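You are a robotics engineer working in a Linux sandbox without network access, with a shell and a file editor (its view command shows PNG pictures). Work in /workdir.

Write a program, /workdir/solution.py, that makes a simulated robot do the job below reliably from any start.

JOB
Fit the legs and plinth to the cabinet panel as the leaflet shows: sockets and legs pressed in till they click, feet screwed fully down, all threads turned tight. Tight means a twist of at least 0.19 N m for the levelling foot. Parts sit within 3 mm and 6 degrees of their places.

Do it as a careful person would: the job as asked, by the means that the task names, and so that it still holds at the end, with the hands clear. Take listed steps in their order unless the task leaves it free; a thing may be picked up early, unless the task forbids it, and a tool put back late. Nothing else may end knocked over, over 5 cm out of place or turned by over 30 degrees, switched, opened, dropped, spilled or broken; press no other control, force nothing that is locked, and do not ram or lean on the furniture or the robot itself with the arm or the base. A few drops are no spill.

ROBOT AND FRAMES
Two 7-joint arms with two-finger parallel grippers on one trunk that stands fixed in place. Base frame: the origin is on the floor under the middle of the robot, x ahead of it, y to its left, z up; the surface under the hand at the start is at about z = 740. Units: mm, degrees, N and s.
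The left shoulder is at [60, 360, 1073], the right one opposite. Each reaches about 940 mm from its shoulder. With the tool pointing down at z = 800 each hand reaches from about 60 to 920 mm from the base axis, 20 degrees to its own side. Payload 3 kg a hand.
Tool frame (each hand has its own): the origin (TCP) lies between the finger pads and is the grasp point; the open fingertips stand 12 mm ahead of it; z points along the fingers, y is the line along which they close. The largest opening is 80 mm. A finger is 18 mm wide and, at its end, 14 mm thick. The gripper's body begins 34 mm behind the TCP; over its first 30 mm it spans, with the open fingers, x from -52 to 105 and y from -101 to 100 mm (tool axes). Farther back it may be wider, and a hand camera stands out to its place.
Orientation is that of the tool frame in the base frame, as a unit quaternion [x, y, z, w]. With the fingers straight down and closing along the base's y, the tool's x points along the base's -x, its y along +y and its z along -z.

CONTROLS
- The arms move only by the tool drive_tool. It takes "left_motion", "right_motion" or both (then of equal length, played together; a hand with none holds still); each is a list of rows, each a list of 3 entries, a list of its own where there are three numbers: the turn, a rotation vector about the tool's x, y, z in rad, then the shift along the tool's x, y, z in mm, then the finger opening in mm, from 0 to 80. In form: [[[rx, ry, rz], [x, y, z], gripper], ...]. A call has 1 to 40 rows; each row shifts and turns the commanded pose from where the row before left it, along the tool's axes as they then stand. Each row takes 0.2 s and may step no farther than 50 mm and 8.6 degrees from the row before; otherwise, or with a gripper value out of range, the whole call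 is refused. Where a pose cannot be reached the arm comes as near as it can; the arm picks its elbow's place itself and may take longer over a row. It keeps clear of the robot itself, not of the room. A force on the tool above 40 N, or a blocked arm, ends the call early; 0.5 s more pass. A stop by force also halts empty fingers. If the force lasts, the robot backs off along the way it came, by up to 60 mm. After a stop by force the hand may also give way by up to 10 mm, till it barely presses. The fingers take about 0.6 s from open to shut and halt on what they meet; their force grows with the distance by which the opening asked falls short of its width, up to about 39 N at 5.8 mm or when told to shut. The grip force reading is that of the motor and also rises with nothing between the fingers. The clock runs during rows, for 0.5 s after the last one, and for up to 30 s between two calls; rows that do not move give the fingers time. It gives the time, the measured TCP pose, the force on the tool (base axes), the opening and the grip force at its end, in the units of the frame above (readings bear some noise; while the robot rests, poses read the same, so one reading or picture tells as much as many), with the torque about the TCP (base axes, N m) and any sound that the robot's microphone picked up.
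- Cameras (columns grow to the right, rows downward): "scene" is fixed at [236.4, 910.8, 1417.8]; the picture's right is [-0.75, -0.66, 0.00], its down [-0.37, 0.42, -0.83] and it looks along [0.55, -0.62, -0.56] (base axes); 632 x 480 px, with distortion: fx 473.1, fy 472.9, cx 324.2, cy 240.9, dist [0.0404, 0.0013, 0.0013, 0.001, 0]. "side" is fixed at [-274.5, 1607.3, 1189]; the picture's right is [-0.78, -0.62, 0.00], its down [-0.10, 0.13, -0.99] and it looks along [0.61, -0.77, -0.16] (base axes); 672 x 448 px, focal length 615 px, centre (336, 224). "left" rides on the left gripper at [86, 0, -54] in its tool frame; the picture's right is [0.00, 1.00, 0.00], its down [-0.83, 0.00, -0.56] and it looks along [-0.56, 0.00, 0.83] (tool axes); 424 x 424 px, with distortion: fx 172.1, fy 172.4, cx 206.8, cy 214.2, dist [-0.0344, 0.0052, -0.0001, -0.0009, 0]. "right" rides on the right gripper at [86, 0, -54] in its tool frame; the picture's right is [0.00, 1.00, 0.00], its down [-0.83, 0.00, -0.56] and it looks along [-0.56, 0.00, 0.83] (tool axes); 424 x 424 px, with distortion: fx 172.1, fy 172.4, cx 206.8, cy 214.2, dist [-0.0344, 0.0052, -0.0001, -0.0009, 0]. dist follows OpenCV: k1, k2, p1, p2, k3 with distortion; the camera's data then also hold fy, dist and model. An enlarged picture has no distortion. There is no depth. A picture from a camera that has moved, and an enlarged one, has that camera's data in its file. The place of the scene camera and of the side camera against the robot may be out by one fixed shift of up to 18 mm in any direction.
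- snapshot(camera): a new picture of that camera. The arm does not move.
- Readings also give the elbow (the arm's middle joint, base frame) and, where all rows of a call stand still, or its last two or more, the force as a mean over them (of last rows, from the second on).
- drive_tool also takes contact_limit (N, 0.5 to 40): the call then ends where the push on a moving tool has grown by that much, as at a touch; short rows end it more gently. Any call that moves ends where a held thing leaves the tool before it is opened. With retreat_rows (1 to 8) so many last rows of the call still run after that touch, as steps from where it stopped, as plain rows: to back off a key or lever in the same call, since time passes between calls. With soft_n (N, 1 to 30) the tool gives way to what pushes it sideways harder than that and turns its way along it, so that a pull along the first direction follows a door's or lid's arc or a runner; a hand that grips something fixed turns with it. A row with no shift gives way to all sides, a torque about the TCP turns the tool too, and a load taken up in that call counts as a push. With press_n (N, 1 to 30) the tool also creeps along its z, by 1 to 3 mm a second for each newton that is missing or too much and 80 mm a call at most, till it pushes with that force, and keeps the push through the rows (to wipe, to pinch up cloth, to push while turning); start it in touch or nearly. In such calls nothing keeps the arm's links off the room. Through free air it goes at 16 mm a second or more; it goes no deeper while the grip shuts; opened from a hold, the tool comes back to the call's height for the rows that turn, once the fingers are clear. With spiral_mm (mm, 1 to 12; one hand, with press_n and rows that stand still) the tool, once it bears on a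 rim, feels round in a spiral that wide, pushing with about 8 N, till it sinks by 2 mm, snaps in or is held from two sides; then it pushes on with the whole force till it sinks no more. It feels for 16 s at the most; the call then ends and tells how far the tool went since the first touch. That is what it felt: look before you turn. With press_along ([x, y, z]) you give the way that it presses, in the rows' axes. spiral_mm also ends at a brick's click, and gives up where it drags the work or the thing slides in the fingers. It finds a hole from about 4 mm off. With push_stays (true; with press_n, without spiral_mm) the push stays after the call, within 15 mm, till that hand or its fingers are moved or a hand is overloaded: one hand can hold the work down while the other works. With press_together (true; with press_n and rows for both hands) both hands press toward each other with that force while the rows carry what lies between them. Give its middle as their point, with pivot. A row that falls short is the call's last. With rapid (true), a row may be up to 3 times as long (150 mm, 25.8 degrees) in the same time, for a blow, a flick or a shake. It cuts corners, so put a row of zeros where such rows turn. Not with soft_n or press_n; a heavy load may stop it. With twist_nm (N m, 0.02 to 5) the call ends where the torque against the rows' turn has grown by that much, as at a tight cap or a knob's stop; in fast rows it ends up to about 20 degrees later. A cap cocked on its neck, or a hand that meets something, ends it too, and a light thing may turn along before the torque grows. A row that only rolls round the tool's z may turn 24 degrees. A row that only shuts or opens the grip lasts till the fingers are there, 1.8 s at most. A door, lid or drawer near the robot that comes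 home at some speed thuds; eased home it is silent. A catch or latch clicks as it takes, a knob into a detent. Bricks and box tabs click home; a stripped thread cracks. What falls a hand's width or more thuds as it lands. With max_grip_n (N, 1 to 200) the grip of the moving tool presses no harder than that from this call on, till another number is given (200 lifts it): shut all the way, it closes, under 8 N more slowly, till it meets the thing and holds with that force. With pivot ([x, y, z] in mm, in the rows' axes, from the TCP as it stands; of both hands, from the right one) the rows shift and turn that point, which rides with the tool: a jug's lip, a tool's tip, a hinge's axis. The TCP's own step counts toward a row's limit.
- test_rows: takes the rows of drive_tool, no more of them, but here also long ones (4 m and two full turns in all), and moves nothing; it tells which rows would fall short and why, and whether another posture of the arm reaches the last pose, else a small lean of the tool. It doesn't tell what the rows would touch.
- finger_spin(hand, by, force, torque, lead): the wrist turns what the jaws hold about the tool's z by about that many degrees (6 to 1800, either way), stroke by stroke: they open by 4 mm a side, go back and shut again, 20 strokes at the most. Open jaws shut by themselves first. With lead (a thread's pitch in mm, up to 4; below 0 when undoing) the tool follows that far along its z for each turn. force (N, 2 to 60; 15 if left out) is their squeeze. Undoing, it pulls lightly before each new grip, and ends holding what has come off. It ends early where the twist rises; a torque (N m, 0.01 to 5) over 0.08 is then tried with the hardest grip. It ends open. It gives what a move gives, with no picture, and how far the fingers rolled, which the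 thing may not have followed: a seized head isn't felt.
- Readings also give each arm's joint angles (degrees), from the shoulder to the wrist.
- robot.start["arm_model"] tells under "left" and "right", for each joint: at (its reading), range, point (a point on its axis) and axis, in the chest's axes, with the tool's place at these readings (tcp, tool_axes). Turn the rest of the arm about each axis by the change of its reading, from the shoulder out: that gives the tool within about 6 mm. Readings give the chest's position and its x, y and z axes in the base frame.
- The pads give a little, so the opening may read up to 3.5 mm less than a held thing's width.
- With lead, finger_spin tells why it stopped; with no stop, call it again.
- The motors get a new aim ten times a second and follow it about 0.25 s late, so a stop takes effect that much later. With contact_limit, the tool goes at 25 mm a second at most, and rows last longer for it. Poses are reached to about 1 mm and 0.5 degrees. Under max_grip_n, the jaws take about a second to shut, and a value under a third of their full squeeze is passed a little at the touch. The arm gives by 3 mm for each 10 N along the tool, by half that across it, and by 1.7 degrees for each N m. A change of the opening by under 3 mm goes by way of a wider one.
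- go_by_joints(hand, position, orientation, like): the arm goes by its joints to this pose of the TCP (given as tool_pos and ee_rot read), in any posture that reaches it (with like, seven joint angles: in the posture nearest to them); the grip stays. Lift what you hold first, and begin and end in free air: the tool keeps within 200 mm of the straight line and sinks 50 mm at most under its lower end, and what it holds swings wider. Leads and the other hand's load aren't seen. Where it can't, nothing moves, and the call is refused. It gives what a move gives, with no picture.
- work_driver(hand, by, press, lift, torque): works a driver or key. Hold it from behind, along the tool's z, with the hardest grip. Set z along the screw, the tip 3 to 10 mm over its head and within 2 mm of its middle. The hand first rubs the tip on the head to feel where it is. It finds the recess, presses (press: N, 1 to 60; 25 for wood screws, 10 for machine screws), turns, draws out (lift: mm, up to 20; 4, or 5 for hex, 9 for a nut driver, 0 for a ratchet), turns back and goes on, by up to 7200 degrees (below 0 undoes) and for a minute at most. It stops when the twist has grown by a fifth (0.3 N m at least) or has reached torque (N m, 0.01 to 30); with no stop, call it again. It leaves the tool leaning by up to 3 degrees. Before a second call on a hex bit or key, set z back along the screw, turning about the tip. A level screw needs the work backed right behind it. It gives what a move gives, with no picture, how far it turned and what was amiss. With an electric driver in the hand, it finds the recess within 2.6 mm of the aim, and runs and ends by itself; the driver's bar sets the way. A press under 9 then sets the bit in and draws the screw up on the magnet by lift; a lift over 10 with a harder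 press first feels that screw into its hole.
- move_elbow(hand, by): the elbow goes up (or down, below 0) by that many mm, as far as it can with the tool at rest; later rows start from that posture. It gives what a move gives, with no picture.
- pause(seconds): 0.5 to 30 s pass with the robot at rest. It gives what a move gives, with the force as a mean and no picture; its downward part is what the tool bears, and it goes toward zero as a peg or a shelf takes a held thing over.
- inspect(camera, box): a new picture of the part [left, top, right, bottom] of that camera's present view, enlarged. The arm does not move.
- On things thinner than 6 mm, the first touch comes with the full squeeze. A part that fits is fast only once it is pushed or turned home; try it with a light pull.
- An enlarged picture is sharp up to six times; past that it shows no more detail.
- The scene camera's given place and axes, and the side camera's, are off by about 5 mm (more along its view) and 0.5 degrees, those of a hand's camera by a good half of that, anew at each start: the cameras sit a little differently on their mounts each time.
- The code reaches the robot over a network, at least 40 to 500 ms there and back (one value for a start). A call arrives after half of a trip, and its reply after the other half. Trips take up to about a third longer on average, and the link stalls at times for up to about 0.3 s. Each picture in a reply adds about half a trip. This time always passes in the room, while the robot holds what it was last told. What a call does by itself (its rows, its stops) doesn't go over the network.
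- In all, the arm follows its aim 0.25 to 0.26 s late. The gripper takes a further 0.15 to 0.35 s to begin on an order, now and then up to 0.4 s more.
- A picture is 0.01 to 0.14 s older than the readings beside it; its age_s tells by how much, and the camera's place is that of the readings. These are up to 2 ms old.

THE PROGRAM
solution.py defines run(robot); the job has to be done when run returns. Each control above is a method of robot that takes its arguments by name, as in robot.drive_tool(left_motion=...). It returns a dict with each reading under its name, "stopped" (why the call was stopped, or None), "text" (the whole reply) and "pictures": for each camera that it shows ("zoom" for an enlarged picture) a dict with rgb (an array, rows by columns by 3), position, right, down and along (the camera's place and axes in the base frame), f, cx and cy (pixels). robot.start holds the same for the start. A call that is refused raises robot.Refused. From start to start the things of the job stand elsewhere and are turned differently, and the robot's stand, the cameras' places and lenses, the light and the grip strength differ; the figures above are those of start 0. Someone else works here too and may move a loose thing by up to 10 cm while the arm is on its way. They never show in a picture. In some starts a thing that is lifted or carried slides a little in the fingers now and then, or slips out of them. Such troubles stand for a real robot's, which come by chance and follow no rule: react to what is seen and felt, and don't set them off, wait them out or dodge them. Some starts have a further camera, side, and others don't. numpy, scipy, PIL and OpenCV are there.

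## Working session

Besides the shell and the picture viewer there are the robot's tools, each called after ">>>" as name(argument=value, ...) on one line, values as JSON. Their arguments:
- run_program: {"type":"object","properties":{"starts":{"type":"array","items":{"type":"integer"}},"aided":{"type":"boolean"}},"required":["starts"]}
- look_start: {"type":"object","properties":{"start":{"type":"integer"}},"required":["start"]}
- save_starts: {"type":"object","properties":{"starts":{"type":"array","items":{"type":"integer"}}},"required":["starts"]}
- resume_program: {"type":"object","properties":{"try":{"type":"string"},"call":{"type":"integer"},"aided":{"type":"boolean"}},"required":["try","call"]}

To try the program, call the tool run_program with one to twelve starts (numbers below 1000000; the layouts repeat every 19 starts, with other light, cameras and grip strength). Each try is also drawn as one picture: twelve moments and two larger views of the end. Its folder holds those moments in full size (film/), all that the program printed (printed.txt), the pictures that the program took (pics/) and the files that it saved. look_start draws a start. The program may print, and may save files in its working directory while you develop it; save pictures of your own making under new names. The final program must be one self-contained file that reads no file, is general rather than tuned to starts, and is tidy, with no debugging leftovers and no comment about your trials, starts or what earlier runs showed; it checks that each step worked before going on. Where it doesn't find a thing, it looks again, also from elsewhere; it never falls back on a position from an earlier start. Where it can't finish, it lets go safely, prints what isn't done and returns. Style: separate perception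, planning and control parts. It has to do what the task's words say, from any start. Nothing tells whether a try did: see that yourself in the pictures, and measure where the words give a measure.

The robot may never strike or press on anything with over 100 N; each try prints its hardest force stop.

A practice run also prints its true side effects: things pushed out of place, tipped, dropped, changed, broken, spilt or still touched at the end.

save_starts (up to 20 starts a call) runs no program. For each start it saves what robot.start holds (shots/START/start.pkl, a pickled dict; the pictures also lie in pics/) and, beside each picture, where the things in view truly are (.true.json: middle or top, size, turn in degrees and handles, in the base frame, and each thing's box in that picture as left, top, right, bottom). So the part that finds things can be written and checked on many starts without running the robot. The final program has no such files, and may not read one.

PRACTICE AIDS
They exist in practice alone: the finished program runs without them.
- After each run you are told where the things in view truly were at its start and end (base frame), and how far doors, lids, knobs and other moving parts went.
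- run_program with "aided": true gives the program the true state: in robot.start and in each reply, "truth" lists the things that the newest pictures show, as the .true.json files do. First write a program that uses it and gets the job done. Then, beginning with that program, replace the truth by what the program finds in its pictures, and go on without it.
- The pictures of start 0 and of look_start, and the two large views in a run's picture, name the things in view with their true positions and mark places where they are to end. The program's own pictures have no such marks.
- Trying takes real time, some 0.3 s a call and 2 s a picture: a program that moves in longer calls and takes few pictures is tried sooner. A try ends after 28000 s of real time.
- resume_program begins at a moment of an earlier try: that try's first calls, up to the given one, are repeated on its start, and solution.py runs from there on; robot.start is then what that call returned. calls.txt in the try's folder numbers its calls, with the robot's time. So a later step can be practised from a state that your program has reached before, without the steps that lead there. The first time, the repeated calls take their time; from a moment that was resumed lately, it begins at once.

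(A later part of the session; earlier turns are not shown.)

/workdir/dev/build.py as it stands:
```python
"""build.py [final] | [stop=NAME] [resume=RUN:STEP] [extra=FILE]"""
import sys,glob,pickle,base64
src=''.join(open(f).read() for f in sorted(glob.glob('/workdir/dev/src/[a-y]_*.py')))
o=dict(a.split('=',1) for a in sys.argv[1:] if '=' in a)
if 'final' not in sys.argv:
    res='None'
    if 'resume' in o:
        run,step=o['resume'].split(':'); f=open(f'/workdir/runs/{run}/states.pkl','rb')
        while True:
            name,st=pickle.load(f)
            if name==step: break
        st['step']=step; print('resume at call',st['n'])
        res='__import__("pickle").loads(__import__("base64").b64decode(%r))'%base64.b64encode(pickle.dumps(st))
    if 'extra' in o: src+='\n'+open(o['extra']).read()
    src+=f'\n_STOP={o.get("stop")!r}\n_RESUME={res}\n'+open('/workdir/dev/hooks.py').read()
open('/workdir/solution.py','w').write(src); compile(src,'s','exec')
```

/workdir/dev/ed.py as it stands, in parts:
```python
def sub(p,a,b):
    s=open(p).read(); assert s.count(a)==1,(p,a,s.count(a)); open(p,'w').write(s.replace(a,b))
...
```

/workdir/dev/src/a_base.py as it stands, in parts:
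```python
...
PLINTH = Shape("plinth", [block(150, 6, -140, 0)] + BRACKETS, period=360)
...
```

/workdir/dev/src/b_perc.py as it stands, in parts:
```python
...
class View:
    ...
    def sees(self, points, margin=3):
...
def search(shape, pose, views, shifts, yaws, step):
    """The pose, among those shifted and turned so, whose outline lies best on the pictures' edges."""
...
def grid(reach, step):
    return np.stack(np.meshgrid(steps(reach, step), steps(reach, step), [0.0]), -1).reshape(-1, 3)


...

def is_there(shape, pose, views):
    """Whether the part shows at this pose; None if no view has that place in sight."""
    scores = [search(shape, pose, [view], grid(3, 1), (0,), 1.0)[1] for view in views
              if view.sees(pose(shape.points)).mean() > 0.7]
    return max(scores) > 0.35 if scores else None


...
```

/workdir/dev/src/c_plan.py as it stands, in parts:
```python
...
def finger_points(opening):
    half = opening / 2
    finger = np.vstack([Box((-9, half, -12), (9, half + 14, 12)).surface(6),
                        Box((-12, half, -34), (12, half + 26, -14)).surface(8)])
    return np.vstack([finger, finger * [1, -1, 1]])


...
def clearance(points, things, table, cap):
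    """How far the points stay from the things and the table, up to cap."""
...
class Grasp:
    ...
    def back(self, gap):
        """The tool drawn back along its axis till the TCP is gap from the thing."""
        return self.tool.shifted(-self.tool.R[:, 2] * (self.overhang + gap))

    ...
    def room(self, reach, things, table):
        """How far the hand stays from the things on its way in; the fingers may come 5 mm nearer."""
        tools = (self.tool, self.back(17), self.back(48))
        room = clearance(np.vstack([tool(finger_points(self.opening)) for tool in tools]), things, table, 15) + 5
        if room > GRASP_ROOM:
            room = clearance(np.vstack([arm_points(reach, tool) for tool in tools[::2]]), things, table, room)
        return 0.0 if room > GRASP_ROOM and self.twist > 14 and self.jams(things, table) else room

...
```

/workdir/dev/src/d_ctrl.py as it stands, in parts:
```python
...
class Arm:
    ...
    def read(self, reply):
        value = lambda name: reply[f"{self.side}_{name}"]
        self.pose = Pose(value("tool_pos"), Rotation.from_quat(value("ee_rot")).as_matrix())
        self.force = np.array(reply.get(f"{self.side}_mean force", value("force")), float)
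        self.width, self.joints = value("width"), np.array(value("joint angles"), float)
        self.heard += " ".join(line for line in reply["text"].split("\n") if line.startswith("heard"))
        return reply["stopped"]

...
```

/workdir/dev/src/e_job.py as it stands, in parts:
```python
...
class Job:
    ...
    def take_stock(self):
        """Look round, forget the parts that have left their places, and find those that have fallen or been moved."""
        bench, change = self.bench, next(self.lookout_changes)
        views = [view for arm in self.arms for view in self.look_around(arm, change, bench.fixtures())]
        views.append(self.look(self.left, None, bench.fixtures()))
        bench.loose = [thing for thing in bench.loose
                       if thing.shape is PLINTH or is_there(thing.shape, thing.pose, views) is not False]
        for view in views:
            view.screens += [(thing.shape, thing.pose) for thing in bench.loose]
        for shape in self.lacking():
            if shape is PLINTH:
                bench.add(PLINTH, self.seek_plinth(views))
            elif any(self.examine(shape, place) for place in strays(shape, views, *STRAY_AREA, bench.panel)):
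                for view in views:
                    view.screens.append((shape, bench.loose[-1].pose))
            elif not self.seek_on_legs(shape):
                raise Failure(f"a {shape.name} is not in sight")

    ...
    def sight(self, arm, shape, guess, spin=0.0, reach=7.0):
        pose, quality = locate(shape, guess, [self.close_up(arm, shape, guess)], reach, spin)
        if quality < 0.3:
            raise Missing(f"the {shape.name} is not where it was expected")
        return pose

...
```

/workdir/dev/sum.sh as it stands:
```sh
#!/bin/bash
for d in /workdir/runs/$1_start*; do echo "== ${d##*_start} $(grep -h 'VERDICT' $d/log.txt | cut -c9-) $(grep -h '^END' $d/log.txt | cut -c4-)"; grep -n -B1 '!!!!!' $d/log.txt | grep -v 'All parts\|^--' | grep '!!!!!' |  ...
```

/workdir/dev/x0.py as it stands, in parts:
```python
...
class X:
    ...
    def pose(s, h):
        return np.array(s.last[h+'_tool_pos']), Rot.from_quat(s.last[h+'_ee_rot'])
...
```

```bash
cd /workdir && cat dev/ed.py && python - <<'E'
exec(open('/workdir/dev/ed.py').read())
sub(B,'''def is_there(shape, pose, views):
    """Whether the part shows at this pose; None if no view has that place in sight."""
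    scores = [search(shape, pose, [view], grid(3, 1), (0,), 1.0)[1] for view in views
              if view.sees(pose(shape.points)).mean() > 0.7]
    return max(scores) > 0.35 if scores else None
''','''def has_left(shape, pose, views):
    """Whether the views have this place in sight and show no such part there."""
    scores = [search(shape, pose, [view], grid(4, 1), (0,), 1.0)[1] for view in views
              if view.sees(pose(shape.points)).mean() > 0.7]
    return len(scores) > 0 and np.mean(sorted(scores)[-2:]) < 0.28
''')
sub(E,'''                       if thing.shape is PLINTH or is_there(thing.shape, thing.pose, views) is not False]''',
'''                       if thing.shape is PLINTH or not has_left(thing.shape, thing.pose, views)]''')
sub(C,'''        """How far the hand stays from the things on its way in; the fingers may come 5 mm nearer."""
        tools = (self.tool, self.back(17), self.back(48))
        room = clearance(np.vstack([tool(finger_points(self.opening)) for tool in tools]), things, table, 15) + 5
''','''        """How far the hand stays from the things as it comes in and shuts; the fingers may come 5 mm nearer."""
        tools = (self.tool, self.back(17), self.back(48))
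        sweep = [tool(finger_points(self.opening)) for tool in tools] + [self.tool(finger_points(self.width))]
        room = clearance(np.vstack(sweep), things, table, 15) + 5
''')
E
cat dev/plansim.py | head -50; sed -n 1,200p dev/mc.py | head -70
```

```text
def sub(p,a,b):
    s=open(p).read(); assert s.count(a)==1,(p,a,s.count(a)); open(p,'w').write(s.replace(a,b))
def between(p,a,b,new):
    s=open(p).read(); i=s.index(a); j=s.index(b,i) if b else len(s); open(p,'w').write(s[:i]+new+s[j:])
A,B,C,D,E=[f'/workdir/dev/src/{n}.py' for n in 'a_base b_perc c_plan d_ctrl e_job'.split()]
H='/workdir/dev/hooks.py'
exec(open('/workdir/dev/t9.py').read())
def whole(s):
    b=s.bench; d=plan_drag(L,b,range(4)); res=[Thing(PANEL,p) for p in d.path[::4]+d.path[-1:]]
    for t in d.blockers: s.clear_away(t,res)
    b.panel=d.path[-1]
    if hasattr(s,'free_the_parts'): s.free_the_parts()
    s.log.append('|')
    for sh,sts in ((SOCKET,range(4)),(LEG,range(4)),(CLIP,(2,3)),(FOOT,(2,0,3,1))):
        for k in sts:
            s.fetch(sh); t=tool_for(L,b.seat(sh,k),s.left.load)
            if t is None: raise Failure('noplace %s'%sh.name)
            s.left.load=None; b.mark_fitted(sh,k)
    s.pick_plinth(); t=tool_for(R,b.seat(PLINTH,0),s.right.load); s.log.append('P'+desc(t))
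def one(k):
    j=Sim(bench_of(k)); t0=time.time()
    try: whole(j)
    except Failure as e: j.log.append('FAIL '+str(e))
    print(k,*j.log,round(time.time()-t0),flush=True)
if __name__=='__main__':
    from multiprocessing import Pool
    with Pool(2) as p: p.map(one,[int(a) for a in sys.argv[1:]] or range(19),1)
"""Monte Carlo of resting poses of dropped parts against the planner. mc.py SHAPE first last"""
exec(open('/workdir/dev/t9.py').read())
ORDER={SOCKET:range(4),LEG:LEG_ORDER,CLIP:(2,3),FOOT:LEG_ORDER}
def stage(layout,shape,k):
    j=Sim(bench_of(layout)); b=j.bench
    d=plan_drag(L,b,range(4)); res=[Thing(PANEL,p) for p in d.path[::4]+d.path[-1:]]
    for t in d.blockers: j.clear_away(t,res)
    b.panel=d.path[-1]; j.free_the_parts()
    for sh,sts in ORDER.items():
        for i,s in enumerate(sts):
            j.fetch(sh); src=j.left.grasp.thing.pose; j.left.load=None
            if sh is shape and i==k: j.log=[]; return j,src,b.seat(sh,s)
            b.mark_fitted(sh,s)
def settle(shape,pose,things,rng):
    pts=shape.whole.surface(7); mid=-UP*SPECS[shape].length*{LEG:.52,FOOT:.35,SOCKET:.55}.get(shape,.5)
    near=[t for t in things if t.distance(pose(mid)*[1,1,0]+UP*755)<130]
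    def gap(p):
        q=p(pts); return min([q[:,2].min()-740]+[t.distance(q).min() for t in near])
    while (g:=gap(pose))>0.3: pose=pose.raised(-g*.9)
    if pose.tilt<1 and shape is LEG and min(pose(pts)[:,2])<765: return pose
    roll=heading(rng.uniform(0,360))*0.04*(rng.random()<.6)
    cost=lambda p:p(mid)@(UP+roll)
    for sp in np.r_[np.full(900,2.0),np.geomspace(2,.05,600)]:
        c=pose(mid); R=turn(rng.normal(0,sp,3)); p=Pose(c+rng.normal(0,sp*.6,3)+R@(pose.p-c),R@pose.R)
        g=gap(p)
        if g<0: p=p.raised(-g); g=gap(p)
        if g>-0.05 and cost(p)<cost(pose): pose=p
    return pose
stage=functools.cache(stage)
def sample_case(a):
    name,seed=a; shape=next(s for s in SPECS if s.name==name.rstrip('2')); rng=np.random.default_rng(seed); layout=(seed//5*7)%19
    k=(seed//5)%len(ORDER[shape]); j,src,dst=stage(layout,shape,k); b=j.bench
    t=rng.uniform(0,1); c=src.p+(dst.p-src.p)*t+rng.normal(0,35,3); c[2]=1000
    R=turn(UP*rng.uniform(0,360))@turn([90,0,0])@turn(UP*rng.uniform(0,360)) if shape is LEG else Rotation.random(random_state=rng).as_matrix()
    if seed%2: R=src.R
    pose=settle(shape,Pose(c,R)*Pose(UP*SPECS[shape].length/2),b.obstacles(),rng)
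    P=lambda p:(p.p,p.R); T=lambda t:(t.shape.name,P(t.pose))
    return dict(seed=seed,shape=shape.name,pose=P(pose),panel=P(b.panel),fitted=[(s.name,k,P(p)) for (s,k),p in b.fitted.items()],loose=[T(t) for t in b.loose],layout=layout)
def load_case(c):
    SH={s.name:s for s in SPECS}; b=bench_of(c['layout']); b.panel=Pose(*c['panel'])
    b.fitted={(SH[s],k):Pose(*p) for s,k,p in c['fitted']}; b.loose=[Thing(SH[t[0]],Pose(*t[1])) for t in c['loose']]
    b.add(SH[c['shape']],Pose(*c['pose'])); return Sim(b),b.loose[-1]
def try_case(c):
    j,t=load_case(c); t0=time.time(); shape=t.shape; n=sum(x.shape is shape for x in j.bench.loose); k=0
    try:
        for s in [s for s in ORDER[shape] if (shape,s) not in j.bench.fitted]:
            j.fetch(shape); j.left.load=None; j.bench.mark_fitted(shape,s)
        ok='ok'
    except Failure as e: ok='FAIL'
    return (c['seed'],ok,t.middle.round().astype(int).tolist(),f'tilt{t.pose.tilt:.0f} ax{bearing(t.pose.R[:,2]):.0f} n{n}',' '.join(j.log),f'{time.time()-t0:.0f}s')
if __name__=='__main__':
    from multiprocessing import Pool
    name=sys.argv[1]; f=f'/workdir/dev/cases_{name}.pkl'
    with Pool(2) as p:
        if sys.argv[2]=='make': pickle.dump(p.map(sample_case,[(name,s) for s in range(100,100+int(sys.argv[3]))],5),open(f,'wb'))
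        else:
            C=pickle.load(open(f,'rb'))
            if sys.argv[3:]: C=[c for c in C if str(c['seed']) in sys.argv[3:]]
            for r in p.imap(try_case,C): print(*r,flush=True)
```

```bash
cd /workdir && export OMP_NUM_THREADS=1 && timeout 550 python dev/plansim.py | sort -n | cut -c1-60,200-260 | awk '{print $1, /FAIL/ ? "FAIL" : "ok", $NF}' | tr '\n' ';'; python dev/build.py
```

```text
0 ok Rf22/17;1 ok Rf24/11;2 ok >650,-5;3 ok Lf29;4 ok Rf25/0;5 ok Rf-70/0;6 ok >630;7 ok Lf29/;8 ok Lf-83/0;9 ok Rf25/5;10 ok >610,-50;11 ok Rf24;12 ok Lf;13 ok Rf-156;14 ok Rf38/1;15 ok Rf24/5;16 ok Rf172/;17 ok Lf-32/;18 ok Lf-46;
```

```bash
cd /workdir && export OMP_NUM_THREADS=1 && timeout 550 python dev/plansim.py > /tmp/ps.txt; wc -l /tmp/ps.txt; grep -c FAIL /tmp/ps.txt; awk '{printf "%s ", $NF}' /tmp/ps.txt
```

```text
19 /tmp/ps.txt
0
3 3 4 5 10 2 5 3 7 4 4 6 4 4 11 10 6 4 9 
```

>>> run_program(starts=[160,161,162,163,164,165,166,167,168,169], aided=true)

```text
start 160: the program ran to its end; ended at 1465 s after 482 calls; force stops 1, the hardest at 40 N; side effects: none; picture: runs/043_start160/film.png
truly, at the start (base frame, mm): cabinet bottom panel middle [810.0, 202.0, 749.0], turned -82.0 degrees; plinth clip middle [589.0, -8.0, 749.0], turned -90.0 degrees; plinth clip middle [575.0, -117.0, 749.0], turned -88.0 degrees; cabinet plinth middle [732.0, -207.0, 816.0], turned -90.0 degrees; leg socket middle [611.0, 430.0, 767.0], turned -90.0 degrees; leg tube middle [613.0, 530.0, 806.0], turned -90.0 degrees; levelling foot middle [611.0, 74.0, 762.0], turned -111.0 degrees; leg socket middle [695.0, 430.0, 767.0], turned -90.0 degrees; leg tube middle [689.0, 530.0, 806.0], turned -90.0 degrees; levelling foot middle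 [681.0, -134.0, 762.0], turned -103.0 degrees; leg socket middle [779.0, 430.0, 767.0], turned -90.0 degrees; leg tube middle [765.0, 530.0, 806.0], turned -90.0 degrees; levelling foot middle [800.0, -23.0, 762.0], turned -75.0 degrees; leg socket middle [863.0, 430.0, 767.0], turned -90.0 degrees; leg tube middle [841.0, 530.0, 806.0], turned -90.0 degrees; levelling foot middle [693.0, -38.0, 762.0], turned -87.0 degrees
truly, at the end (base frame, mm): cabinet bottom panel middle [692.0, 196.0, 749.0], turned -180.0 degrees; plinth clip middle [798.0, 128.0, 797.0], turned -89.0 degrees; plinth clip middle [588.0, 126.0, 797.0], turned -90.0 degrees; cabinet plinth middle [693.0, 95.0, 828.0], turned -89.0 degrees; leg socket middle [587.0, 276.0, 768.0], turned 0.0 degrees; leg tube middle [798.0, 135.0, 830.0], turned -89.0 degrees; levelling foot middle [798.0, 135.0, 885.0], turned -133.0 degrees; leg socket middle [797.0, 277.0, 768.0], turned -180.0 degrees; leg tube middle [797.0, 277.0, 830.0], turned -89.0 degrees; levelling foot middle [589.0, 134.0, 886.0], turned -4.0 degrees; leg socket middle [798.0, 135.0, 768.0], turned -180.0 degrees; leg tube middle [588.0, 134.0, 830.0], turned -90.0 degrees; levelling foot middle [587.0, 276.0, 886.0], turned -39.0 degrees; leg socket middle [588.0, 134.0, 768.0], turned -180.0 degrees; leg tube middle [587.0, 276.0, 830.0], turned -90.0 degrees; levelling foot middle [796.0, 277.0, 886.0], turned -37.0 degrees
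All parts are fitted.

start 161: the program ran to its end; ended at 1476 s after 497 calls; force stops 0; side effects: none; picture: runs/043_start161/film.png
truly, at the start (base frame, mm): cabinet bottom panel middle [717.0, 208.0, 749.0], turned -101.0 degrees; plinth clip middle [634.0, -14.0, 749.0], turned -93.0 degrees; plinth clip middle [616.0, -117.0, 749.0], turned -91.0 degrees; cabinet plinth middle [732.0, -207.0, 816.0], turned -90.0 degrees; leg socket middle [611.0, 430.0, 767.0], turned -90.0 degrees; leg tube middle [613.0, 530.0, 806.0], turned -90.0 degrees; levelling foot middle [718.0, -20.0, 762.0], turned -92.0 degrees; leg socket middle [695.0, 430.0, 767.0], turned -90.0 degrees; leg tube middle [689.0, 530.0, 806.0], turned -90.0 degrees; levelling foot middle [696.0, -131.0, 762.0], turned -105.0 degrees; leg socket middle [779.0, 430.0, 767.0], turned -90.0 degrees; leg tube middle [765.0, 530.0, 806.0], turned -90.0 degrees; levelling foot middle [792.0, -14.0, 762.0], turned -84.0 degrees; leg socket middle [863.0, 430.0, 767.0], turned -90.0 degrees; leg tube middle [841.0, 530.0, 806.0], turned -90.0 degrees; levelling foot middle [887.0, -17.0, 762.0], turned -94.0 degrees
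truly, at the end (base frame, mm): cabinet bottom panel middle [692.0, 191.0, 749.0], turned 178.0 degrees; plinth clip middle [795.0, 118.0, 797.0], turned -94.0 degrees; plinth clip middle [585.0, 126.0, 798.0], turned -93.0 degrees; cabinet plinth middle [687.0, 90.0, 828.0], turned -92.0 degrees; leg socket middle [585.0, 133.0, 768.0], turned -2.0 degrees; leg tube middle [795.0, 126.0, 830.0], turned -92.0 degrees; levelling foot middle [795.0, 126.0, 885.0], turned -59.0 degrees; leg socket middle [800.0, 268.0, 768.0], turned 178.0 degrees; leg tube middle [800.0, 268.0, 830.0], turned -92.0 degrees; levelling foot middle [800.0, 268.0, 886.0], turned -53.0 degrees; leg socket middle [590.0, 274.0, 768.0], turned 178.0 degrees; leg tube middle [585.0, 135.0, 830.0], turned -89.0 degrees; levelling foot middle [585.0, 136.0, 886.0], turned -35.0 degrees; leg socket middle [795.0, 126.0, 767.0], turned 178.0 degrees; leg tube middle [590.0, 274.0, 830.0], turned -92.0 degrees; levelling foot middle [590.0, 274.0, 886.0], turned -155.0 degrees
All parts are fitted.

start 162: the program ran to its end; ended at 1469 s after 525 calls; force stops 0; side effects: none; picture: runs/043_start162/film.png
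truly, at the start (base frame, mm): cabinet bottom panel middle [778.0, 227.0, 749.0], turned -85.0 degrees; plinth clip middle [592.0, -29.0, 749.0], turned -65.0 degrees; plinth clip middle [623.0, -126.0, 749.0], turned -97.0 degrees; cabinet plinth middle [732.0, -207.0, 816.0], turned -90.0 degrees; leg socket middle [611.0, 430.0, 767.0], turned -90.0 degrees; leg tube middle [613.0, 530.0, 806.0], turned -90.0 degrees; levelling foot middle [707.0, 19.0, 762.0], turned -78.0 degrees; leg socket middle [695.0, 430.0, 767.0], turned -90.0 degrees; leg tube middle [689.0, 530.0, 806.0], turned -90.0 degrees; levelling foot middle [720.0, -139.0, 762.0], turned -95.0 degrees; leg socket middle [779.0, 430.0, 767.0], turned -90.0 degrees; leg tube middle [765.0, 530.0, 806.0], turned -90.0 degrees; levelling foot middle [868.0, -50.0, 762.0], turned -76.0 degrees; leg socket middle [863.0, 430.0, 767.0], turned -90.0 degrees; leg tube middle [841.0, 530.0, 806.0], turned -90.0 degrees; levelling foot middle [742.0, -61.0, 762.0], turned -93.0 degrees
truly, at the end (base frame, mm): cabinet bottom panel middle [695.0, 190.0, 749.0], turned 177.0 degrees; plinth clip middle [797.0, 116.0, 797.0], turned -93.0 degrees; plinth clip middle [587.0, 126.0, 797.0], turned -93.0 degrees; cabinet plinth middle [690.0, 89.0, 828.0], turned -93.0 degrees; leg socket middle [587.0, 133.0, 768.0], turned -3.0 degrees; leg tube middle [797.0, 124.0, 830.0], turned -93.0 degrees; levelling foot middle [798.0, 125.0, 886.0], turned -113.0 degrees; leg socket middle [804.0, 265.0, 768.0], turned 177.0 degrees; leg tube middle [803.0, 265.0, 830.0], turned -92.0 degrees; levelling foot middle [587.0, 133.0, 885.0], turned -17.0 degrees; leg socket middle [594.0, 275.0, 768.0], turned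 177.0 degrees; leg tube middle [587.0, 133.0, 830.0], turned -92.0 degrees; levelling foot middle [594.0, 275.0, 886.0], turned -25.0 degrees; leg socket middle [797.0, 124.0, 768.0], turned 177.0 degrees; leg tube middle [594.0, 275.0, 830.0], turned -93.0 degrees; levelling foot middle [803.0, 265.0, 885.0], turned -43.0 degrees
All parts are fitted.

start 163: the program ran to its end; ended at 1479 s after 525 calls; force stops 0; side effects: none; picture: runs/043_start163/film.png
truly, at the start (base frame, mm): cabinet bottom panel middle [759.0, 192.0, 749.0], turned -76.0 degrees; plinth clip middle [614.0, -32.0, 749.0], turned -105.0 degrees; plinth clip middle [611.0, -141.0, 749.0], turned -91.0 degrees; cabinet plinth middle [732.0, -207.0, 816.0], turned -90.0 degrees; leg socket middle [611.0, 430.0, 767.0], turned -90.0 degrees; leg tube middle [613.0, 530.0, 806.0], turned -90.0 degrees; levelling foot middle [701.0, -37.0, 762.0], turned -83.0 degrees; leg socket middle [695.0, 430.0, 767.0], turned -90.0 degrees; leg tube middle [689.0, 530.0, 806.0], turned -90.0 degrees; levelling foot middle [686.0, -133.0, 762.0], turned -73.0 degrees; leg socket middle [779.0, 430.0, 767.0], turned -90.0 degrees; leg tube middle [765.0, 530.0, 806.0], turned -90.0 degrees; levelling foot middle [793.0, -32.0, 762.0], turned -93.0 degrees; leg socket middle [863.0, 430.0, 767.0], turned -90.0 degrees; leg tube middle [841.0, 530.0, 806.0], turned -90.0 degrees; levelling foot middle [878.0, -143.0, 762.0], turned -88.0 degrees
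truly, at the end (base frame, mm): cabinet bottom panel middle [692.0, 201.0, 749.0], turned 178.0 degrees; plinth clip middle [795.0, 128.0, 797.0], turned -91.0 degrees; plinth clip middle [585.0, 136.0, 797.0], turned -91.0 degrees; cabinet plinth middle [690.0, 100.0, 828.0], turned -92.0 degrees; leg socket middle [795.0, 135.0, 768.0], turned -2.0 degrees; leg tube middle [795.0, 136.0, 830.0], turned -92.0 degrees; levelling foot middle [795.0, 136.0, 885.0], turned -35.0 degrees; leg socket middle [801.0, 277.0, 768.0], turned 178.0 degrees; leg tube middle [800.0, 278.0, 830.0], turned -94.0 degrees; levelling foot middle [800.0, 278.0, 886.0], turned 16.0 degrees; leg socket middle [591.0, 285.0, 768.0], turned 178.0 degrees; leg tube middle [585.0, 144.0, 830.0], turned -92.0 degrees; levelling foot middle [585.0, 144.0, 885.0], turned -62.0 degrees; leg socket middle [585.0, 143.0, 768.0], turned 178.0 degrees; leg tube middle [590.0, 286.0, 830.0], turned -92.0 degrees; levelling foot middle [590.0, 286.0, 886.0], turned -51.0 degrees
All parts are fitted.

start 164: the program ran to its end; ended at 1430 s after 509 calls; force stops 0; side effects: none; picture: runs/043_start164/film.png
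truly, at the start (base frame, mm): cabinet bottom panel middle [795.0, 231.0, 749.0], turned -90.0 degrees; plinth clip middle [604.0, 92.0, 749.0], turned -90.0 degrees; plinth clip middle [606.0, -17.0, 749.0], turned -93.0 degrees; cabinet plinth middle [732.0, -207.0, 816.0], turned -90.0 degrees; leg socket middle [611.0, 430.0, 767.0], turned -90.0 degrees; leg tube middle [613.0, 530.0, 806.0], turned -90.0 degrees; levelling foot middle [705.0, -19.0, 762.0], turned -91.0 degrees; leg socket middle [695.0, 430.0, 767.0], turned -90.0 degrees; leg tube middle [689.0, 530.0, 806.0], turned -90.0 degrees; levelling foot middle [713.0, -123.0, 762.0], turned -111.0 degrees; leg socket middle [779.0, 430.0, 767.0], turned -90.0 degrees; leg tube middle [765.0, 530.0, 806.0], turned -90.0 degrees; levelling foot middle [842.0, 23.0, 762.0], turned -93.0 degrees; leg socket middle [863.0, 430.0, 767.0], turned -90.0 degrees; leg tube middle [841.0, 530.0, 806.0], turned -90.0 degrees; levelling foot middle [873.0, -63.0, 762.0], turned -86.0 degrees
truly, at the end (base frame, mm): cabinet bottom panel middle [695.0, 200.0, 749.0], turned -177.0 degrees; plinth clip middle [804.0, 136.0, 797.0], turned -86.0 degrees; plinth clip middle [594.0, 126.0, 797.0], turned -87.0 degrees; cabinet plinth middle [701.0, 98.0, 828.0], turned -87.0 degrees; leg socket middle [587.0, 275.0, 768.0], turned 3.0 degrees; leg tube middle [803.0, 143.0, 830.0], turned -88.0 degrees; levelling foot middle [796.0, 285.0, 885.0], turned -54.0 degrees; leg socket middle [797.0, 285.0, 768.0], turned -177.0 degrees; leg tube middle [796.0, 285.0, 830.0], turned -90.0 degrees; levelling foot middle [594.0, 133.0, 885.0], turned -70.0 degrees; leg socket middle [803.0, 143.0, 768.0], turned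 -177.0 degrees; leg tube middle [594.0, 133.0, 830.0], turned -88.0 degrees; levelling foot middle [804.0, 143.0, 886.0], turned -84.0 degrees; leg socket middle [594.0, 133.0, 768.0], turned -177.0 degrees; leg tube middle [587.0, 275.0, 830.0], turned -88.0 degrees; levelling foot middle [587.0, 275.0, 885.0], turned -45.0 degrees
All parts are fitted.

start 165: the program ran to its end; ended at 1607 s after 558 calls; force stops 0; side effects: none; picture: runs/043_start165/film.png
truly, at the start (base frame, mm): cabinet bottom panel middle [762.0, 216.0, 749.0], turned -85.0 degrees; plinth clip middle [605.0, -16.0, 749.0], turned -84.0 degrees; plinth clip middle [599.0, -135.0, 749.0], turned -78.0 degrees; cabinet plinth middle [732.0, -207.0, 816.0], turned -90.0 degrees; leg socket middle [611.0, 430.0, 767.0], turned -90.0 degrees; leg tube middle [613.0, 530.0, 806.0], turned -90.0 degrees; levelling foot middle [710.0, -21.0, 762.0], turned -101.0 degrees; leg socket middle [695.0, 430.0, 767.0], turned -90.0 degrees; leg tube middle [689.0, 530.0, 806.0], turned -90.0 degrees; levelling foot middle [700.0, -132.0, 762.0], turned -111.0 degrees; leg socket middle [779.0, 430.0, 767.0], turned -90.0 degrees; leg tube middle [765.0, 530.0, 806.0], turned -90.0 degrees; levelling foot middle [869.0, 2.0, 762.0], turned -112.0 degrees; leg socket middle [863.0, 430.0, 767.0], turned -90.0 degrees; leg tube middle [841.0, 530.0, 806.0], turned -90.0 degrees; levelling foot middle [803.0, -144.0, 762.0], turned -116.0 degrees
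truly, at the end (base frame, mm): cabinet bottom panel middle [696.0, 198.0, 749.0], turned -178.0 degrees; plinth clip middle [803.0, 131.0, 797.0], turned -88.0 degrees; plinth clip middle [593.0, 125.0, 797.0], turned -88.0 degrees; cabinet plinth middle [700.0, 96.0, 828.0], turned -88.0 degrees; leg socket middle [588.0, 274.0, 768.0], turned 2.0 degrees; leg tube middle [803.0, 139.0, 830.0], turned -88.0 degrees; levelling foot middle [803.0, 139.0, 885.0], turned -63.0 degrees; leg socket middle [798.0, 281.0, 768.0], turned -178.0 degrees; leg tube middle [798.0, 281.0, 830.0], turned -88.0 degrees; levelling foot middle [799.0, 282.0, 885.0], turned -37.0 degrees; leg socket middle [803.0, 139.0, 768.0], turned -178.0 degrees; leg tube middle [593.0, 133.0, 830.0], turned -88.0 degrees; levelling foot middle [593.0, 133.0, 885.0], turned -136.0 degrees; leg socket middle [593.0, 133.0, 768.0], turned -178.0 degrees; leg tube middle [588.0, 274.0, 830.0], turned -89.0 degrees; levelling foot middle [588.0, 274.0, 885.0], turned -58.0 degrees
the first socket: the socket slipped out of the fingers
foot 2: the foot slipped out of the fingers
All parts are fitted.

start 166: the program ran to its end; ended at 1537 s after 486 calls; force stops 0; side effects: none; picture: runs/043_start166/film.png
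truly, at the start (base frame, mm): cabinet bottom panel middle [797.0, 216.0, 749.0], turned -93.0 degrees; plinth clip middle [595.0, -13.0, 749.0], turned -115.0 degrees; plinth clip middle [644.0, -128.0, 749.0], turned -87.0 degrees; cabinet plinth middle [732.0, -207.0, 816.0], turned -90.0 degrees; leg socket middle [611.0, 430.0, 767.0], turned -90.0 degrees; leg tube middle [613.0, 530.0, 806.0], turned -90.0 degrees; levelling foot middle [700.0, -38.0, 762.0], turned -105.0 degrees; leg socket middle [695.0, 430.0, 767.0], turned -90.0 degrees; leg tube middle [689.0, 530.0, 806.0], turned -90.0 degrees; levelling foot middle [716.0, -115.0, 762.0], turned -91.0 degrees; leg socket middle [779.0, 430.0, 767.0], turned -90.0 degrees; leg tube middle [765.0, 530.0, 806.0], turned -90.0 degrees; levelling foot middle [816.0, -35.0, 762.0], turned -102.0 degrees; leg socket middle [863.0, 430.0, 767.0], turned -90.0 degrees; leg tube middle [841.0, 530.0, 806.0], turned -90.0 degrees; levelling foot middle [810.0, -124.0, 762.0], turned -96.0 degrees
truly, at the end (base frame, mm): cabinet bottom panel middle [696.0, 191.0, 749.0], turned 176.0 degrees; plinth clip middle [796.0, 116.0, 797.0], turned -94.0 degrees; plinth clip middle [586.0, 129.0, 797.0], turned -93.0 degrees; cabinet plinth middle [690.0, 90.0, 828.0], turned -94.0 degrees; leg socket middle [587.0, 136.0, 768.0], turned -4.0 degrees; leg tube middle [797.0, 123.0, 830.0], turned -94.0 degrees; levelling foot middle [806.0, 265.0, 886.0], turned -74.0 degrees; leg socket middle [806.0, 265.0, 768.0], turned 176.0 degrees; leg tube middle [806.0, 265.0, 830.0], turned -93.0 degrees; levelling foot middle [797.0, 123.0, 885.0], turned -125.0 degrees; leg socket middle [596.0, 278.0, 768.0],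 turned 176.0 degrees; leg tube middle [586.0, 137.0, 830.0], turned -94.0 degrees; levelling foot middle [586.0, 137.0, 886.0], turned -52.0 degrees; leg socket middle [797.0, 123.0, 768.0], turned 176.0 degrees; leg tube middle [596.0, 278.0, 830.0], turned -94.0 degrees; levelling foot middle [596.0, 278.0, 886.0], turned -25.0 degrees
All parts are fitted.

start 167: the program ran to its end; ended at 1474 s after 521 calls; force stops 1, the hardest at 40 N; side effects: none; picture: runs/043_start167/film.png
truly, at the start (base frame, mm): cabinet bottom panel middle [775.0, 194.0, 749.0], turned -77.0 degrees; plinth clip middle [595.0, -29.0, 749.0], turned -94.0 degrees; plinth clip middle [614.0, -126.0, 749.0], turned -100.0 degrees; cabinet plinth middle [732.0, -207.0, 816.0], turned -90.0 degrees; leg socket middle [611.0, 430.0, 767.0], turned -90.0 degrees; leg tube middle [613.0, 530.0, 806.0], turned -90.0 degrees; levelling foot middle [680.0, -28.0, 762.0], turned -95.0 degrees; leg socket middle [695.0, 430.0, 767.0], turned -90.0 degrees; leg tube middle [689.0, 530.0, 806.0], turned -90.0 degrees; levelling foot middle [698.0, -112.0, 762.0], turned -83.0 degrees; leg socket middle [779.0, 430.0, 767.0], turned -90.0 degrees; leg tube middle [765.0, 530.0, 806.0], turned -90.0 degrees; levelling foot middle [805.0, -35.0, 762.0], turned -70.0 degrees; leg socket middle [863.0, 430.0, 767.0], turned -90.0 degrees; leg tube middle [841.0, 530.0, 806.0], turned -90.0 degrees; levelling foot middle [892.0, -73.0, 762.0], turned -119.0 degrees
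truly, at the end (base frame, mm): cabinet bottom panel middle [700.0, 204.0, 749.0], turned -176.0 degrees; plinth clip middle [809.0, 141.0, 797.0], turned -86.0 degrees; plinth clip middle [600.0, 128.0, 797.0], turned -86.0 degrees; cabinet plinth middle [707.0, 102.0, 828.0], turned -86.0 degrees; leg socket middle [590.0, 277.0, 768.0], turned 4.0 degrees; leg tube middle [809.0, 148.0, 830.0], turned -86.0 degrees; levelling foot middle [800.0, 290.0, 886.0], turned -56.0 degrees; leg socket middle [800.0, 290.0, 768.0], turned -176.0 degrees; leg tube middle [800.0, 290.0, 830.0], turned -88.0 degrees; levelling foot middle [809.0, 148.0, 885.0], turned -105.0 degrees; leg socket middle [809.0, 148.0, 768.0], turned -176.0 degrees; leg tube middle [600.0, 135.0, 830.0], turned -86.0 degrees; levelling foot middle [600.0, 135.0, 885.0], turned -65.0 degrees; leg socket middle [599.0, 135.0, 768.0], turned -176.0 degrees; leg tube middle [590.0, 277.0, 830.0], turned -86.0 degrees; levelling foot middle [590.0, 277.0, 886.0], turned -108.0 degrees
All parts are fitted.

start 168: the program ran to its end; ended at 1440 s after 504 calls; force stops 1, the hardest at 40 N; side effects: none; picture: runs/043_start168/film.png
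truly, at the start (base frame, mm): cabinet bottom panel middle [741.0, 190.0, 749.0], turned -98.0 degrees; plinth clip middle [578.0, -42.0, 749.0], turned -87.0 degrees; plinth clip middle [599.0, -135.0, 749.0], turned -77.0 degrees; cabinet plinth middle [732.0, -207.0, 816.0], turned -90.0 degrees; leg socket middle [611.0, 430.0, 767.0], turned -90.0 degrees; leg tube middle [613.0, 530.0, 806.0], turned -90.0 degrees; levelling foot middle [706.0, -34.0, 762.0], turned -66.0 degrees; leg socket middle [695.0, 430.0, 767.0], turned -90.0 degrees; leg tube middle [689.0, 530.0, 806.0], turned -90.0 degrees; levelling foot middle [706.0, -124.0, 762.0], turned -72.0 degrees; leg socket middle [779.0, 430.0, 767.0], turned -90.0 degrees; leg tube middle [765.0, 530.0, 806.0], turned -90.0 degrees; levelling foot middle [871.0, -28.0, 762.0], turned -118.0 degrees; leg socket middle [863.0, 430.0, 767.0], turned -90.0 degrees; leg tube middle [841.0, 530.0, 806.0], turned -90.0 degrees; levelling foot middle [862.0, -135.0, 762.0], turned -96.0 degrees
truly, at the end (base frame, mm): cabinet bottom panel middle [692.0, 197.0, 749.0], turned 180.0 degrees; plinth clip middle [797.0, 127.0, 797.0], turned -90.0 degrees; plinth clip middle [587.0, 128.0, 797.0], turned -90.0 degrees; cabinet plinth middle [692.0, 96.0, 828.0], turned -90.0 degrees; leg socket middle [587.0, 135.0, 768.0], turned 0.0 degrees; leg tube middle [798.0, 135.0, 830.0], turned -88.0 degrees; levelling foot middle [798.0, 135.0, 885.0], turned -14.0 degrees; leg socket middle [798.0, 277.0, 768.0], turned 180.0 degrees; leg tube middle [798.0, 277.0, 830.0], turned -90.0 degrees; levelling foot middle [798.0, 277.0, 885.0], turned -40.0 degrees; leg socket middle [588.0, 277.0, 768.0], turned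 180.0 degrees; leg tube middle [587.0, 135.0, 830.0], turned -89.0 degrees; levelling foot middle [586.0, 135.0, 885.0], turned -112.0 degrees; leg socket middle [797.0, 135.0, 768.0], turned 180.0 degrees; leg tube middle [588.0, 277.0, 830.0], turned -90.0 degrees; levelling foot middle [588.0, 277.0, 885.0], turned -60.0 degrees
All parts are fitted.

start 169: the program ran to its end; ended at 1481 s after 512 calls; force stops 0; side effects: none; picture: runs/043_start169/film.png
truly, at the start (base frame, mm): cabinet bottom panel middle [762.0, 203.0, 749.0], turned -107.0 degrees; plinth clip middle [746.0, -109.0, 749.0], turned -90.0 degrees; plinth clip middle [593.0, -96.0, 749.0], turned -104.0 degrees; cabinet plinth middle [732.0, -207.0, 816.0], turned -90.0 degrees; leg socket middle [611.0, 430.0, 767.0], turned -90.0 degrees; leg tube middle [613.0, 530.0, 806.0], turned -90.0 degrees; levelling foot middle [680.0, -20.0, 762.0], turned -89.0 degrees; leg socket middle [695.0, 430.0, 767.0], turned -90.0 degrees; leg tube middle [689.0, 530.0, 806.0], turned -90.0 degrees; levelling foot middle [678.0, -142.0, 762.0], turned -96.0 degrees; leg socket middle [779.0, 430.0, 767.0], turned -90.0 degrees; leg tube middle [765.0, 530.0, 806.0], turned -90.0 degrees; levelling foot middle [833.0, -30.0, 762.0], turned -101.0 degrees; leg socket middle [863.0, 430.0, 767.0], turned -90.0 degrees; leg tube middle [841.0, 530.0, 806.0], turned -90.0 degrees; levelling foot middle [877.0, -125.0, 762.0], turned -85.0 degrees
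truly, at the end (base frame, mm): cabinet bottom panel middle [695.0, 194.0, 749.0], turned 177.0 degrees; plinth clip middle [586.0, 130.0, 797.0], turned -93.0 degrees; plinth clip middle [796.0, 119.0, 797.0], turned -94.0 degrees; cabinet plinth middle [689.0, 93.0, 828.0], turned -93.0 degrees; leg socket middle [587.0, 137.0, 768.0], turned 177.0 degrees; leg tube middle [797.0, 127.0, 830.0], turned -93.0 degrees; levelling foot middle [797.0, 127.0, 885.0], turned -55.0 degrees; leg socket middle [804.0, 268.0, 768.0], turned 177.0 degrees; leg tube middle [804.0, 268.0, 830.0], turned -94.0 degrees; levelling foot middle [805.0, 268.0, 886.0], turned -17.0 degrees; leg socket middle [594.0, 279.0, 768.0], turned 177.0 degrees; leg tube middle [586.0, 137.0, 830.0], turned -94.0 degrees; levelling foot middle [586.0, 138.0, 886.0], turned -50.0 degrees; leg socket middle [797.0, 127.0, 768.0], turned 177.0 degrees; leg tube middle [594.0, 279.0, 830.0], turned -92.0 degrees; levelling foot middle [594.0, 279.0, 885.0], turned -50.0 degrees
All parts are fitted.
```

```bash
cd /workdir && dev/sum.sh 043; echo; grep -n 'passed its limit\|blocked' runs/043_*/log.txt | cut -c1-230; echo; grep -n ' 4 row\| 4 CONTACT' runs/043_*/log.txt | cut -c1-200 | head; echo; grep -c 'STRAYS' runs/043_*/log.txt
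```

```text
== 160 socket:4 1.4 tube:4 1.4 clip:2 2.2 foot:4 2.1 cabinet_plinth:1 1.4 clip yaws [1, 0]  call 481 clock 1464.7 cpu 94
== 161 socket:4 1.0 tube:4 2.3 clip:2 1.7 foot:4 3.3 cabinet_plinth:1 1.7 clip yaws [-2, -1]  call 496 clock 1475.9 cpu 97
== 162 socket:4 1.5 tube:4 1.5 clip:2 1.6 foot:4 2.8 cabinet_plinth:1 0.9 clip yaws [0, 0]  call 524 clock 1468.7 cpu 102
== 163 socket:4 1.3 tube:4 1.4 clip:2 1.3 foot:4 1.5 cabinet_plinth:1 1.8 clip yaws [1, 1]  call 524 clock 1479.0 cpu 106
== 164 socket:4 1.4 tube:4 1.2 clip:2 1.4 foot:4 1.3 cabinet_plinth:1 0.7 clip yaws [1, 0]  call 508 clock 1429.7 cpu 101
== 165 socket:4 0.8 tube:4 0.7 clip:2 0.8 foot:4 1.1 cabinet_plinth:1 0.4 clip yaws [0, 0]  call 557 clock 1607.0 cpu 147
36:!!!!! the first socket: the socket slipped out of the fingers
490:!!!!! foot 2: the foot slipped out of the fingers
== 166 socket:4 1.6 tube:4 1.6 clip:2 2.2 foot:4 1.6 cabinet_plinth:1 1.3 clip yaws [0, 1]  call 485 clock 1536.1 cpu 106
== 167 socket:4 1.5 tube:4 1.5 clip:2 1.2 foot:4 1.6 cabinet_plinth:1 0.3 clip yaws [0, 0]  call 520 clock 1474.0 cpu 105
== 168 socket:4 1.0 tube:4 1.0 clip:2 1.0 foot:4 1.1 cabinet_plinth:1 1.0 clip yaws [0, 0]  call 503 clock 1440.0 cpu 104
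== 169 socket:4 0.7 tube:4 1.1 clip:2 0.6 foot:4 1.1 cabinet_plinth:1 1.1 clip yaws [0, -1]  call 511 clock 1480.7 cpu 98

runs/043_start160/log.txt:105: 114 l n2 [694.3 431.  783.2] y90 l0.0 e[ 0.3 -0.3  1. ] a0.0 F[-0.3 -0.1  1.4] w33.1 j[-24,42,18,-21] row 1 (left hand): the force on the tool passed its limit at 40 N (the
runs/043_start167/log.txt:58:  65 l n28 [722.   73.1 781.5] y-77 l0.0 e[ 0.1 -0.3 18.9] a0.2 F[-0.9  0.1  1.6] w12.1 j[-2,57,34,-36] 25 row 23 (left hand): the force on the tool passed its limit at 40 N (th
runs/043_start168/log.txt:58:  65 l n28 [788.   76.8 781.4] y-98 l0.0 e[ 1.2 -1.1 19. ] a0.3 F[-1.   0.3  3.1] w15.6 j[4,70,33,-35] 25 row 24 (left hand): the force on the tool passed its limit at 40 N (th

runs/043_start165/log.txt:270: 274 l n33 [593.7 133.  971.9] y2 l0.1 e[  97.6  225.7 -108.4] a1.6 F[0.  0.2 1.2] w21.0 j[-34,37,37,-30] 4 row 16 (left hand): CONTACT

runs/043_start160/log.txt:0
runs/043_start161/log.txt:0
runs/043_start162/log.txt:0
runs/043_start163/log.txt:0
runs/043_start164/log.txt:0
runs/043_start165/log.txt:2
runs/043_start166/log.txt:0
runs/043_start167/log.txt:0
runs/043_start168/log.txt:0
runs/043_start169/log.txt:0
```

```bash
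cd /workdir && cat dev/build.py; cat dev/judge.py
```

```text
"""build.py [final] | [stop=NAME] [resume=RUN:STEP] [extra=FILE]"""
import sys,glob,pickle,base64
src=''.join(open(f).read() for f in sorted(glob.glob('/workdir/dev/src/[a-y]_*.py')))
o=dict(a.split('=',1) for a in sys.argv[1:] if '=' in a)
if 'final' not in sys.argv:
    res='None'
    if 'resume' in o:
        run,step=o['resume'].split(':'); f=open(f'/workdir/runs/{run}/states.pkl','rb')
        while True:
            name,st=pickle.load(f)
            if name==step: break
        st['step']=step; print('resume at call',st['n'])
        res='__import__("pickle").loads(__import__("base64").b64decode(%r))'%base64.b64encode(pickle.dumps(st))
    if 'extra' in o: src+='\n'+open(o['extra']).read()
    src+=f'\n_STOP={o.get("stop")!r}\n_RESUME={res}\n'+open('/workdir/dev/hooks.py').read()
open('/workdir/solution.py','w').write(src); compile(src,'s','exec')
"""judge.py: paste 'truly, at the end' lines on stdin -> errors against the frame fitted to the panel and sockets"""
import sys,re,numpy as np
ST=np.array([[-105.0,-80],[105,-80],[-105,62],[105,62]])
def judge(line):
    T=[(n.strip(),np.array(eval(c)),float(y)) for n,c,y in re.findall(r'([a-z ]+) middle (\[.*?\]), turned (\S+) degrees',line)]
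    pan=next(t for t in T if 'panel' in t[0]); S=np.array([t[1][:2] for t in T if 'socket' in t[0]])
    best=None
    for yaw in pan[2]+np.arange(-.6,.61,.05):
        c,s=np.cos(np.radians(yaw)),np.sin(np.radians(yaw)); R=np.array([[c,-s],[s,c]])
        L=(S-pan[1][:2])@R; d=L-ST[np.linalg.norm(L[:,None]-ST,axis=2).argmin(1)]; o=np.clip(d.sum(0)/5,-.5,.5)
        e=((d-o)**2).sum()
        if best is None or e<best[0]: best=e,R,o,yaw
    _,R,o,yaw=best; out=[]
    for k,pl,z,per in (('socket',ST,767.7,90),('tube',ST,830,90),('clip',ST[2:]+[0,8],797,360),('foot',ST,885.5,0),('cabinet plinth',np.array([[0,102.]]),828,360)):
        Q=[t for t in T if k in t[0]]
        e=[np.hypot(np.linalg.norm((t[1][:2]-pan[1][:2])@R-o-pl,axis=1).min(),t[1][2]-z) for t in Q]
        a=[abs((t[2]-yaw-90+per/2)%per-per/2) for t in Q] if per else [0]
        out.append(f'{k.split()[-1]} {len(Q)}x {max(e):.1f}mm {max(a):.0f}deg')
    return ' | '.join(out)
if __name__=='__main__':
    for l in sys.stdin:
        if 'middle' in l: print(judge(l))
```

```bash
cd /workdir && awk '/===== leg 4/,/===== leg 2/' runs/043_start161/log.txt | cut -c1-200; grep -n 'locate leg' runs/043_start161/log.txt | cut -c1-170 | tail -7; tail -c 1500 runs/043_start161/printed.txt; ls runs/043_start161
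```

```text
===== leg 4 call 234 clock 530.3 cpu 56
   PICK left leg [766. 530. 806.] final
 235 l n9 [766.2 530.5 915.9] y0 l0.0 e[-0.6  0.1 -4.3] a0.4 F[ 0.   0.6 -0.3] w44.3 j[-30,43,22,-17] 
 236   locate leg [765.79 530.63 867.93] d[-0.46  0.13  0.  ] yaw0.2 dang0.0 tilt0.0 q0.56 est-true [0.79 0.63 0.43] yaw 0.2 truetilt 0
 237 l n2 [765.8 530.6 895.9] y0 l0.0 e[ 0.5  0.2 -0.9] a0.2 F[-0.8 -0.7 -0.3] w44.3 j[-29,45,21,-17] 
 238 l n3 [765.8 530.6 884.9] y0 l0.0 e[ 1.  -0.3  0.3] a0.2 F[0.  0.3 0.6] w44.3 j[-29,46,21,-18] 
 239 l n7 [765.8 530.6 853.9] y0 l0.0 e[ 0.4 -1.  -0.2] a0.2 F[0.1 0.2 0.7] w44.3 j[-28,48,20,-18] 6 
 240 l n2 [765.8 530.6 853.9] y0 l0.0 e[ 0.5 -1.2 -0.7] a0.2 F[-0.1 -0.1  0.2] w21.4 j[-28,48,20,-18] 
 241 l n3 [765.8 530.6 873.9] y0 l0.0 e[ 0.7 -0.5 -0.2] a0.2 F[0.8 0.1 0.5] w21.4 j[-29,46,20,-17] 
 242   locate_held leg [766.88 530.65 888.53] d[0.78 0.52 0.6 ] yaw6.2 dang6.0 tilt0.5 q0.55 est-true [1.42 0.81 0.03] yaw 6.2 truetilt 0
 243 l n33 [586.9 132.  971.1] y-8 l0.4 e[ 0.5 -0.7 -0.1] a0.1 F[ 0.5 -0.5  0.1] w21.4 j[-12,14,36,-10] 4 
 244   locate_held leg [587.64 131.91 985.56] d[-0.09  0.09 -0.27] yaw-11.0 dang9.0 tilt0.3 q0.70 est-true [1.37 1.01 0.06] yaw -3.0 truetilt 0
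 245   locate socket [586.32 132.99 788.13] d[-0.95  0.48  0.  ] yaw178.1 dang0.0 tilt0.0 q0.49 est-true [1.32 0.99 0.63] yaw 0.1 truetilt 0
 246 l n7 [586.2 132.3 918.4] y1 l0.7 e[ 0.7 -0.3 -1. ] a0.2 F[ 0.2  0.2 -0.1] w21.4 j[-11,19,35,-16] 
 247 l n2 [586.2 132.3 908.4] y1 l0.7 e[ 1.   0.7 -0.5] a0.4 F[ 0.4  0.1 -0.1] w21.4 j[-10,20,34,-17] 
 248 l n2 [586.2 132.3 902.4] y1 l0.7 e[ 0.3  0.5 -0.5] a0.2 F[-0.5  0.1 -0.7] w21.4 j[-10,21,34,-18] 
 249 l n2 [586.2 132.3 899.4] y1 l0.7 e[0.1 0.2 1.4] a0.2 F[0.  1.3 0. ] w21.4 j[-10,21,34,-18] 
 250 l n16 [586.2 132.3 876.4] y1 l0.7 e[-0.  -0.5 15.2] a0.3 F[ 0.1  0.  -2.2] w21.4 j[-9,22,33,-19] 7 row 9 (left hand): CONTACT
 251 l n3 [586.3 132.4 889.1] y1 l0.7 e[ 0.2 -0.1  1.2] a0.3 F[-1.5 -0.1  2.2] w21.4 j[-9,22,33,-19] 
 252 l n3 [586.1 132.3 886.6] y1 l0.7 e[ 0.3 -0.   1. ] a0.3 F[-0.6  0.3  1.3] w21.4 j[-9,23,33,-19] 
 253 l n3 [586.  132.4 884.1] y1 l0.7 e[ 0.2 -0.2  0.6] a0.1 F[0.1 0.1 1.9] w21.4 j[-9,23,32,-19] 
 254 l n3 [586.  132.4 881.6] y1 l0.7 e[ 0.3 -0.6  1.8] a0.3 F[-0.1  1.2  3.6] w21.4 j[-8,23,32,-20] 
 255 l n3 [586.  132.5 879.1] y1 l0.7 e[ 0.1 -0.5  1.5] a0.1 F[0.2 0.4 3.3] w21.4 j[-8,23,32,-20] 
 256 l n3 [586.  132.6 876.6] y1 l0.7 e[ 0.2 -0.3  0.6] a0.1 F[-0.2  0.3  2.5] w21.4 j[-8,24,32,-20] 
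 257 l n3 [586.  132.6 874.1] y1 l0.7 e[ 0.7 -0.4  2.1] a0.1 F[-1.1  1.   7.7] w21.4 j[-8,24,32,-20]  heard: snap
 258 l n2 [586.7 132.2 876.2] y1 l0.7 e[0.  0.1 0. ] a0.1 F[-0.2 -0.6  2.9] w21.4 j[-8,24,32,-20] 
 259 l n2 [586.7 132.2 876.2] y1 l0.7 e[-0.5 -0.7 -0.5] a0.1 F[-0.1  0.1  1. ] w44.1 j[-8,24,32,-20] 
 260 l n4 [586.3 132.4 914.2] y1 l0.7 e[ 0.1 -1.6  1.1] a0.1 F[1.1 0.5 0.7] w44.1 j[-10,19,34,-16] 
 261 l n3 [586.3 132.4 934.2] y1 l0.7 e[-0.6 -0.8  0.6] a0.1 F[ 0.2 -0.1  0.6] w44.1 j[-10,17,35,-14] 
===== leg 2 call 261 clock 589.5 cpu 57
267: 263   locate leg [842.03 530.59 867.93] d[ 1.03 -0.08  0.  ] yaw0.2 dang0.0 tilt0.0 q0.59 est-true [1.03 0.59 0.43] yaw 0.2 truetilt 0
299: 293   locate leg [796.74 125.07 890.93] d[ 0.47 -0.13  0.  ] yaw178.1 dang0.0 tilt0.0 q0.67 est-true [ 1.74  0.07 -0.57] yaw 0.1 truetilt 0
322: 314   locate leg [586.57 131.94 890.93] d[-0.28  0.01  0.  ] yaw178.1 dang0.0 tilt0.0 q0.68 est-true [ 1.57 -0.06 -0.57] yaw -2.9 truetilt 0
345: 335   locate leg [796.82 125.58 890.93] d[0.36 0.49 0.  ] yaw178.1 dang0.0 tilt0.0 q0.59 est-true [ 1.82  0.58 -0.57] yaw 0.1 truetilt 0
387: 373   locate leg [801.14 268.29 890.93] d[-0.32  0.78  0.  ] yaw178.1 dang0.0 tilt0.0 q0.62 est-true [ 1.14  1.29 -0.57] yaw 0.1 truetilt 0
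429: 411   locate leg [586.42 132.97 890.93] d[-0.2  -0.25  0.  ] yaw178.1 dang0.0 tilt0.0 q0.59 est-true [ 1.42  0.97 -0.57] yaw -2.9 truetilt 0
472: 450   locate leg [590.67 275.1  890.93] d[-0.39  0.21  0.  ] yaw178.1 dang0.0 tilt0.0 q0.61 est-true [ 0.67  1.1  -0.57] yaw 0.1 truetilt 0
All parts are fitted.
calls.txt
film
film.png
fits.pkl
log.txt
pics
printed.txt
solution.py
states.pkl
views.pkl
```

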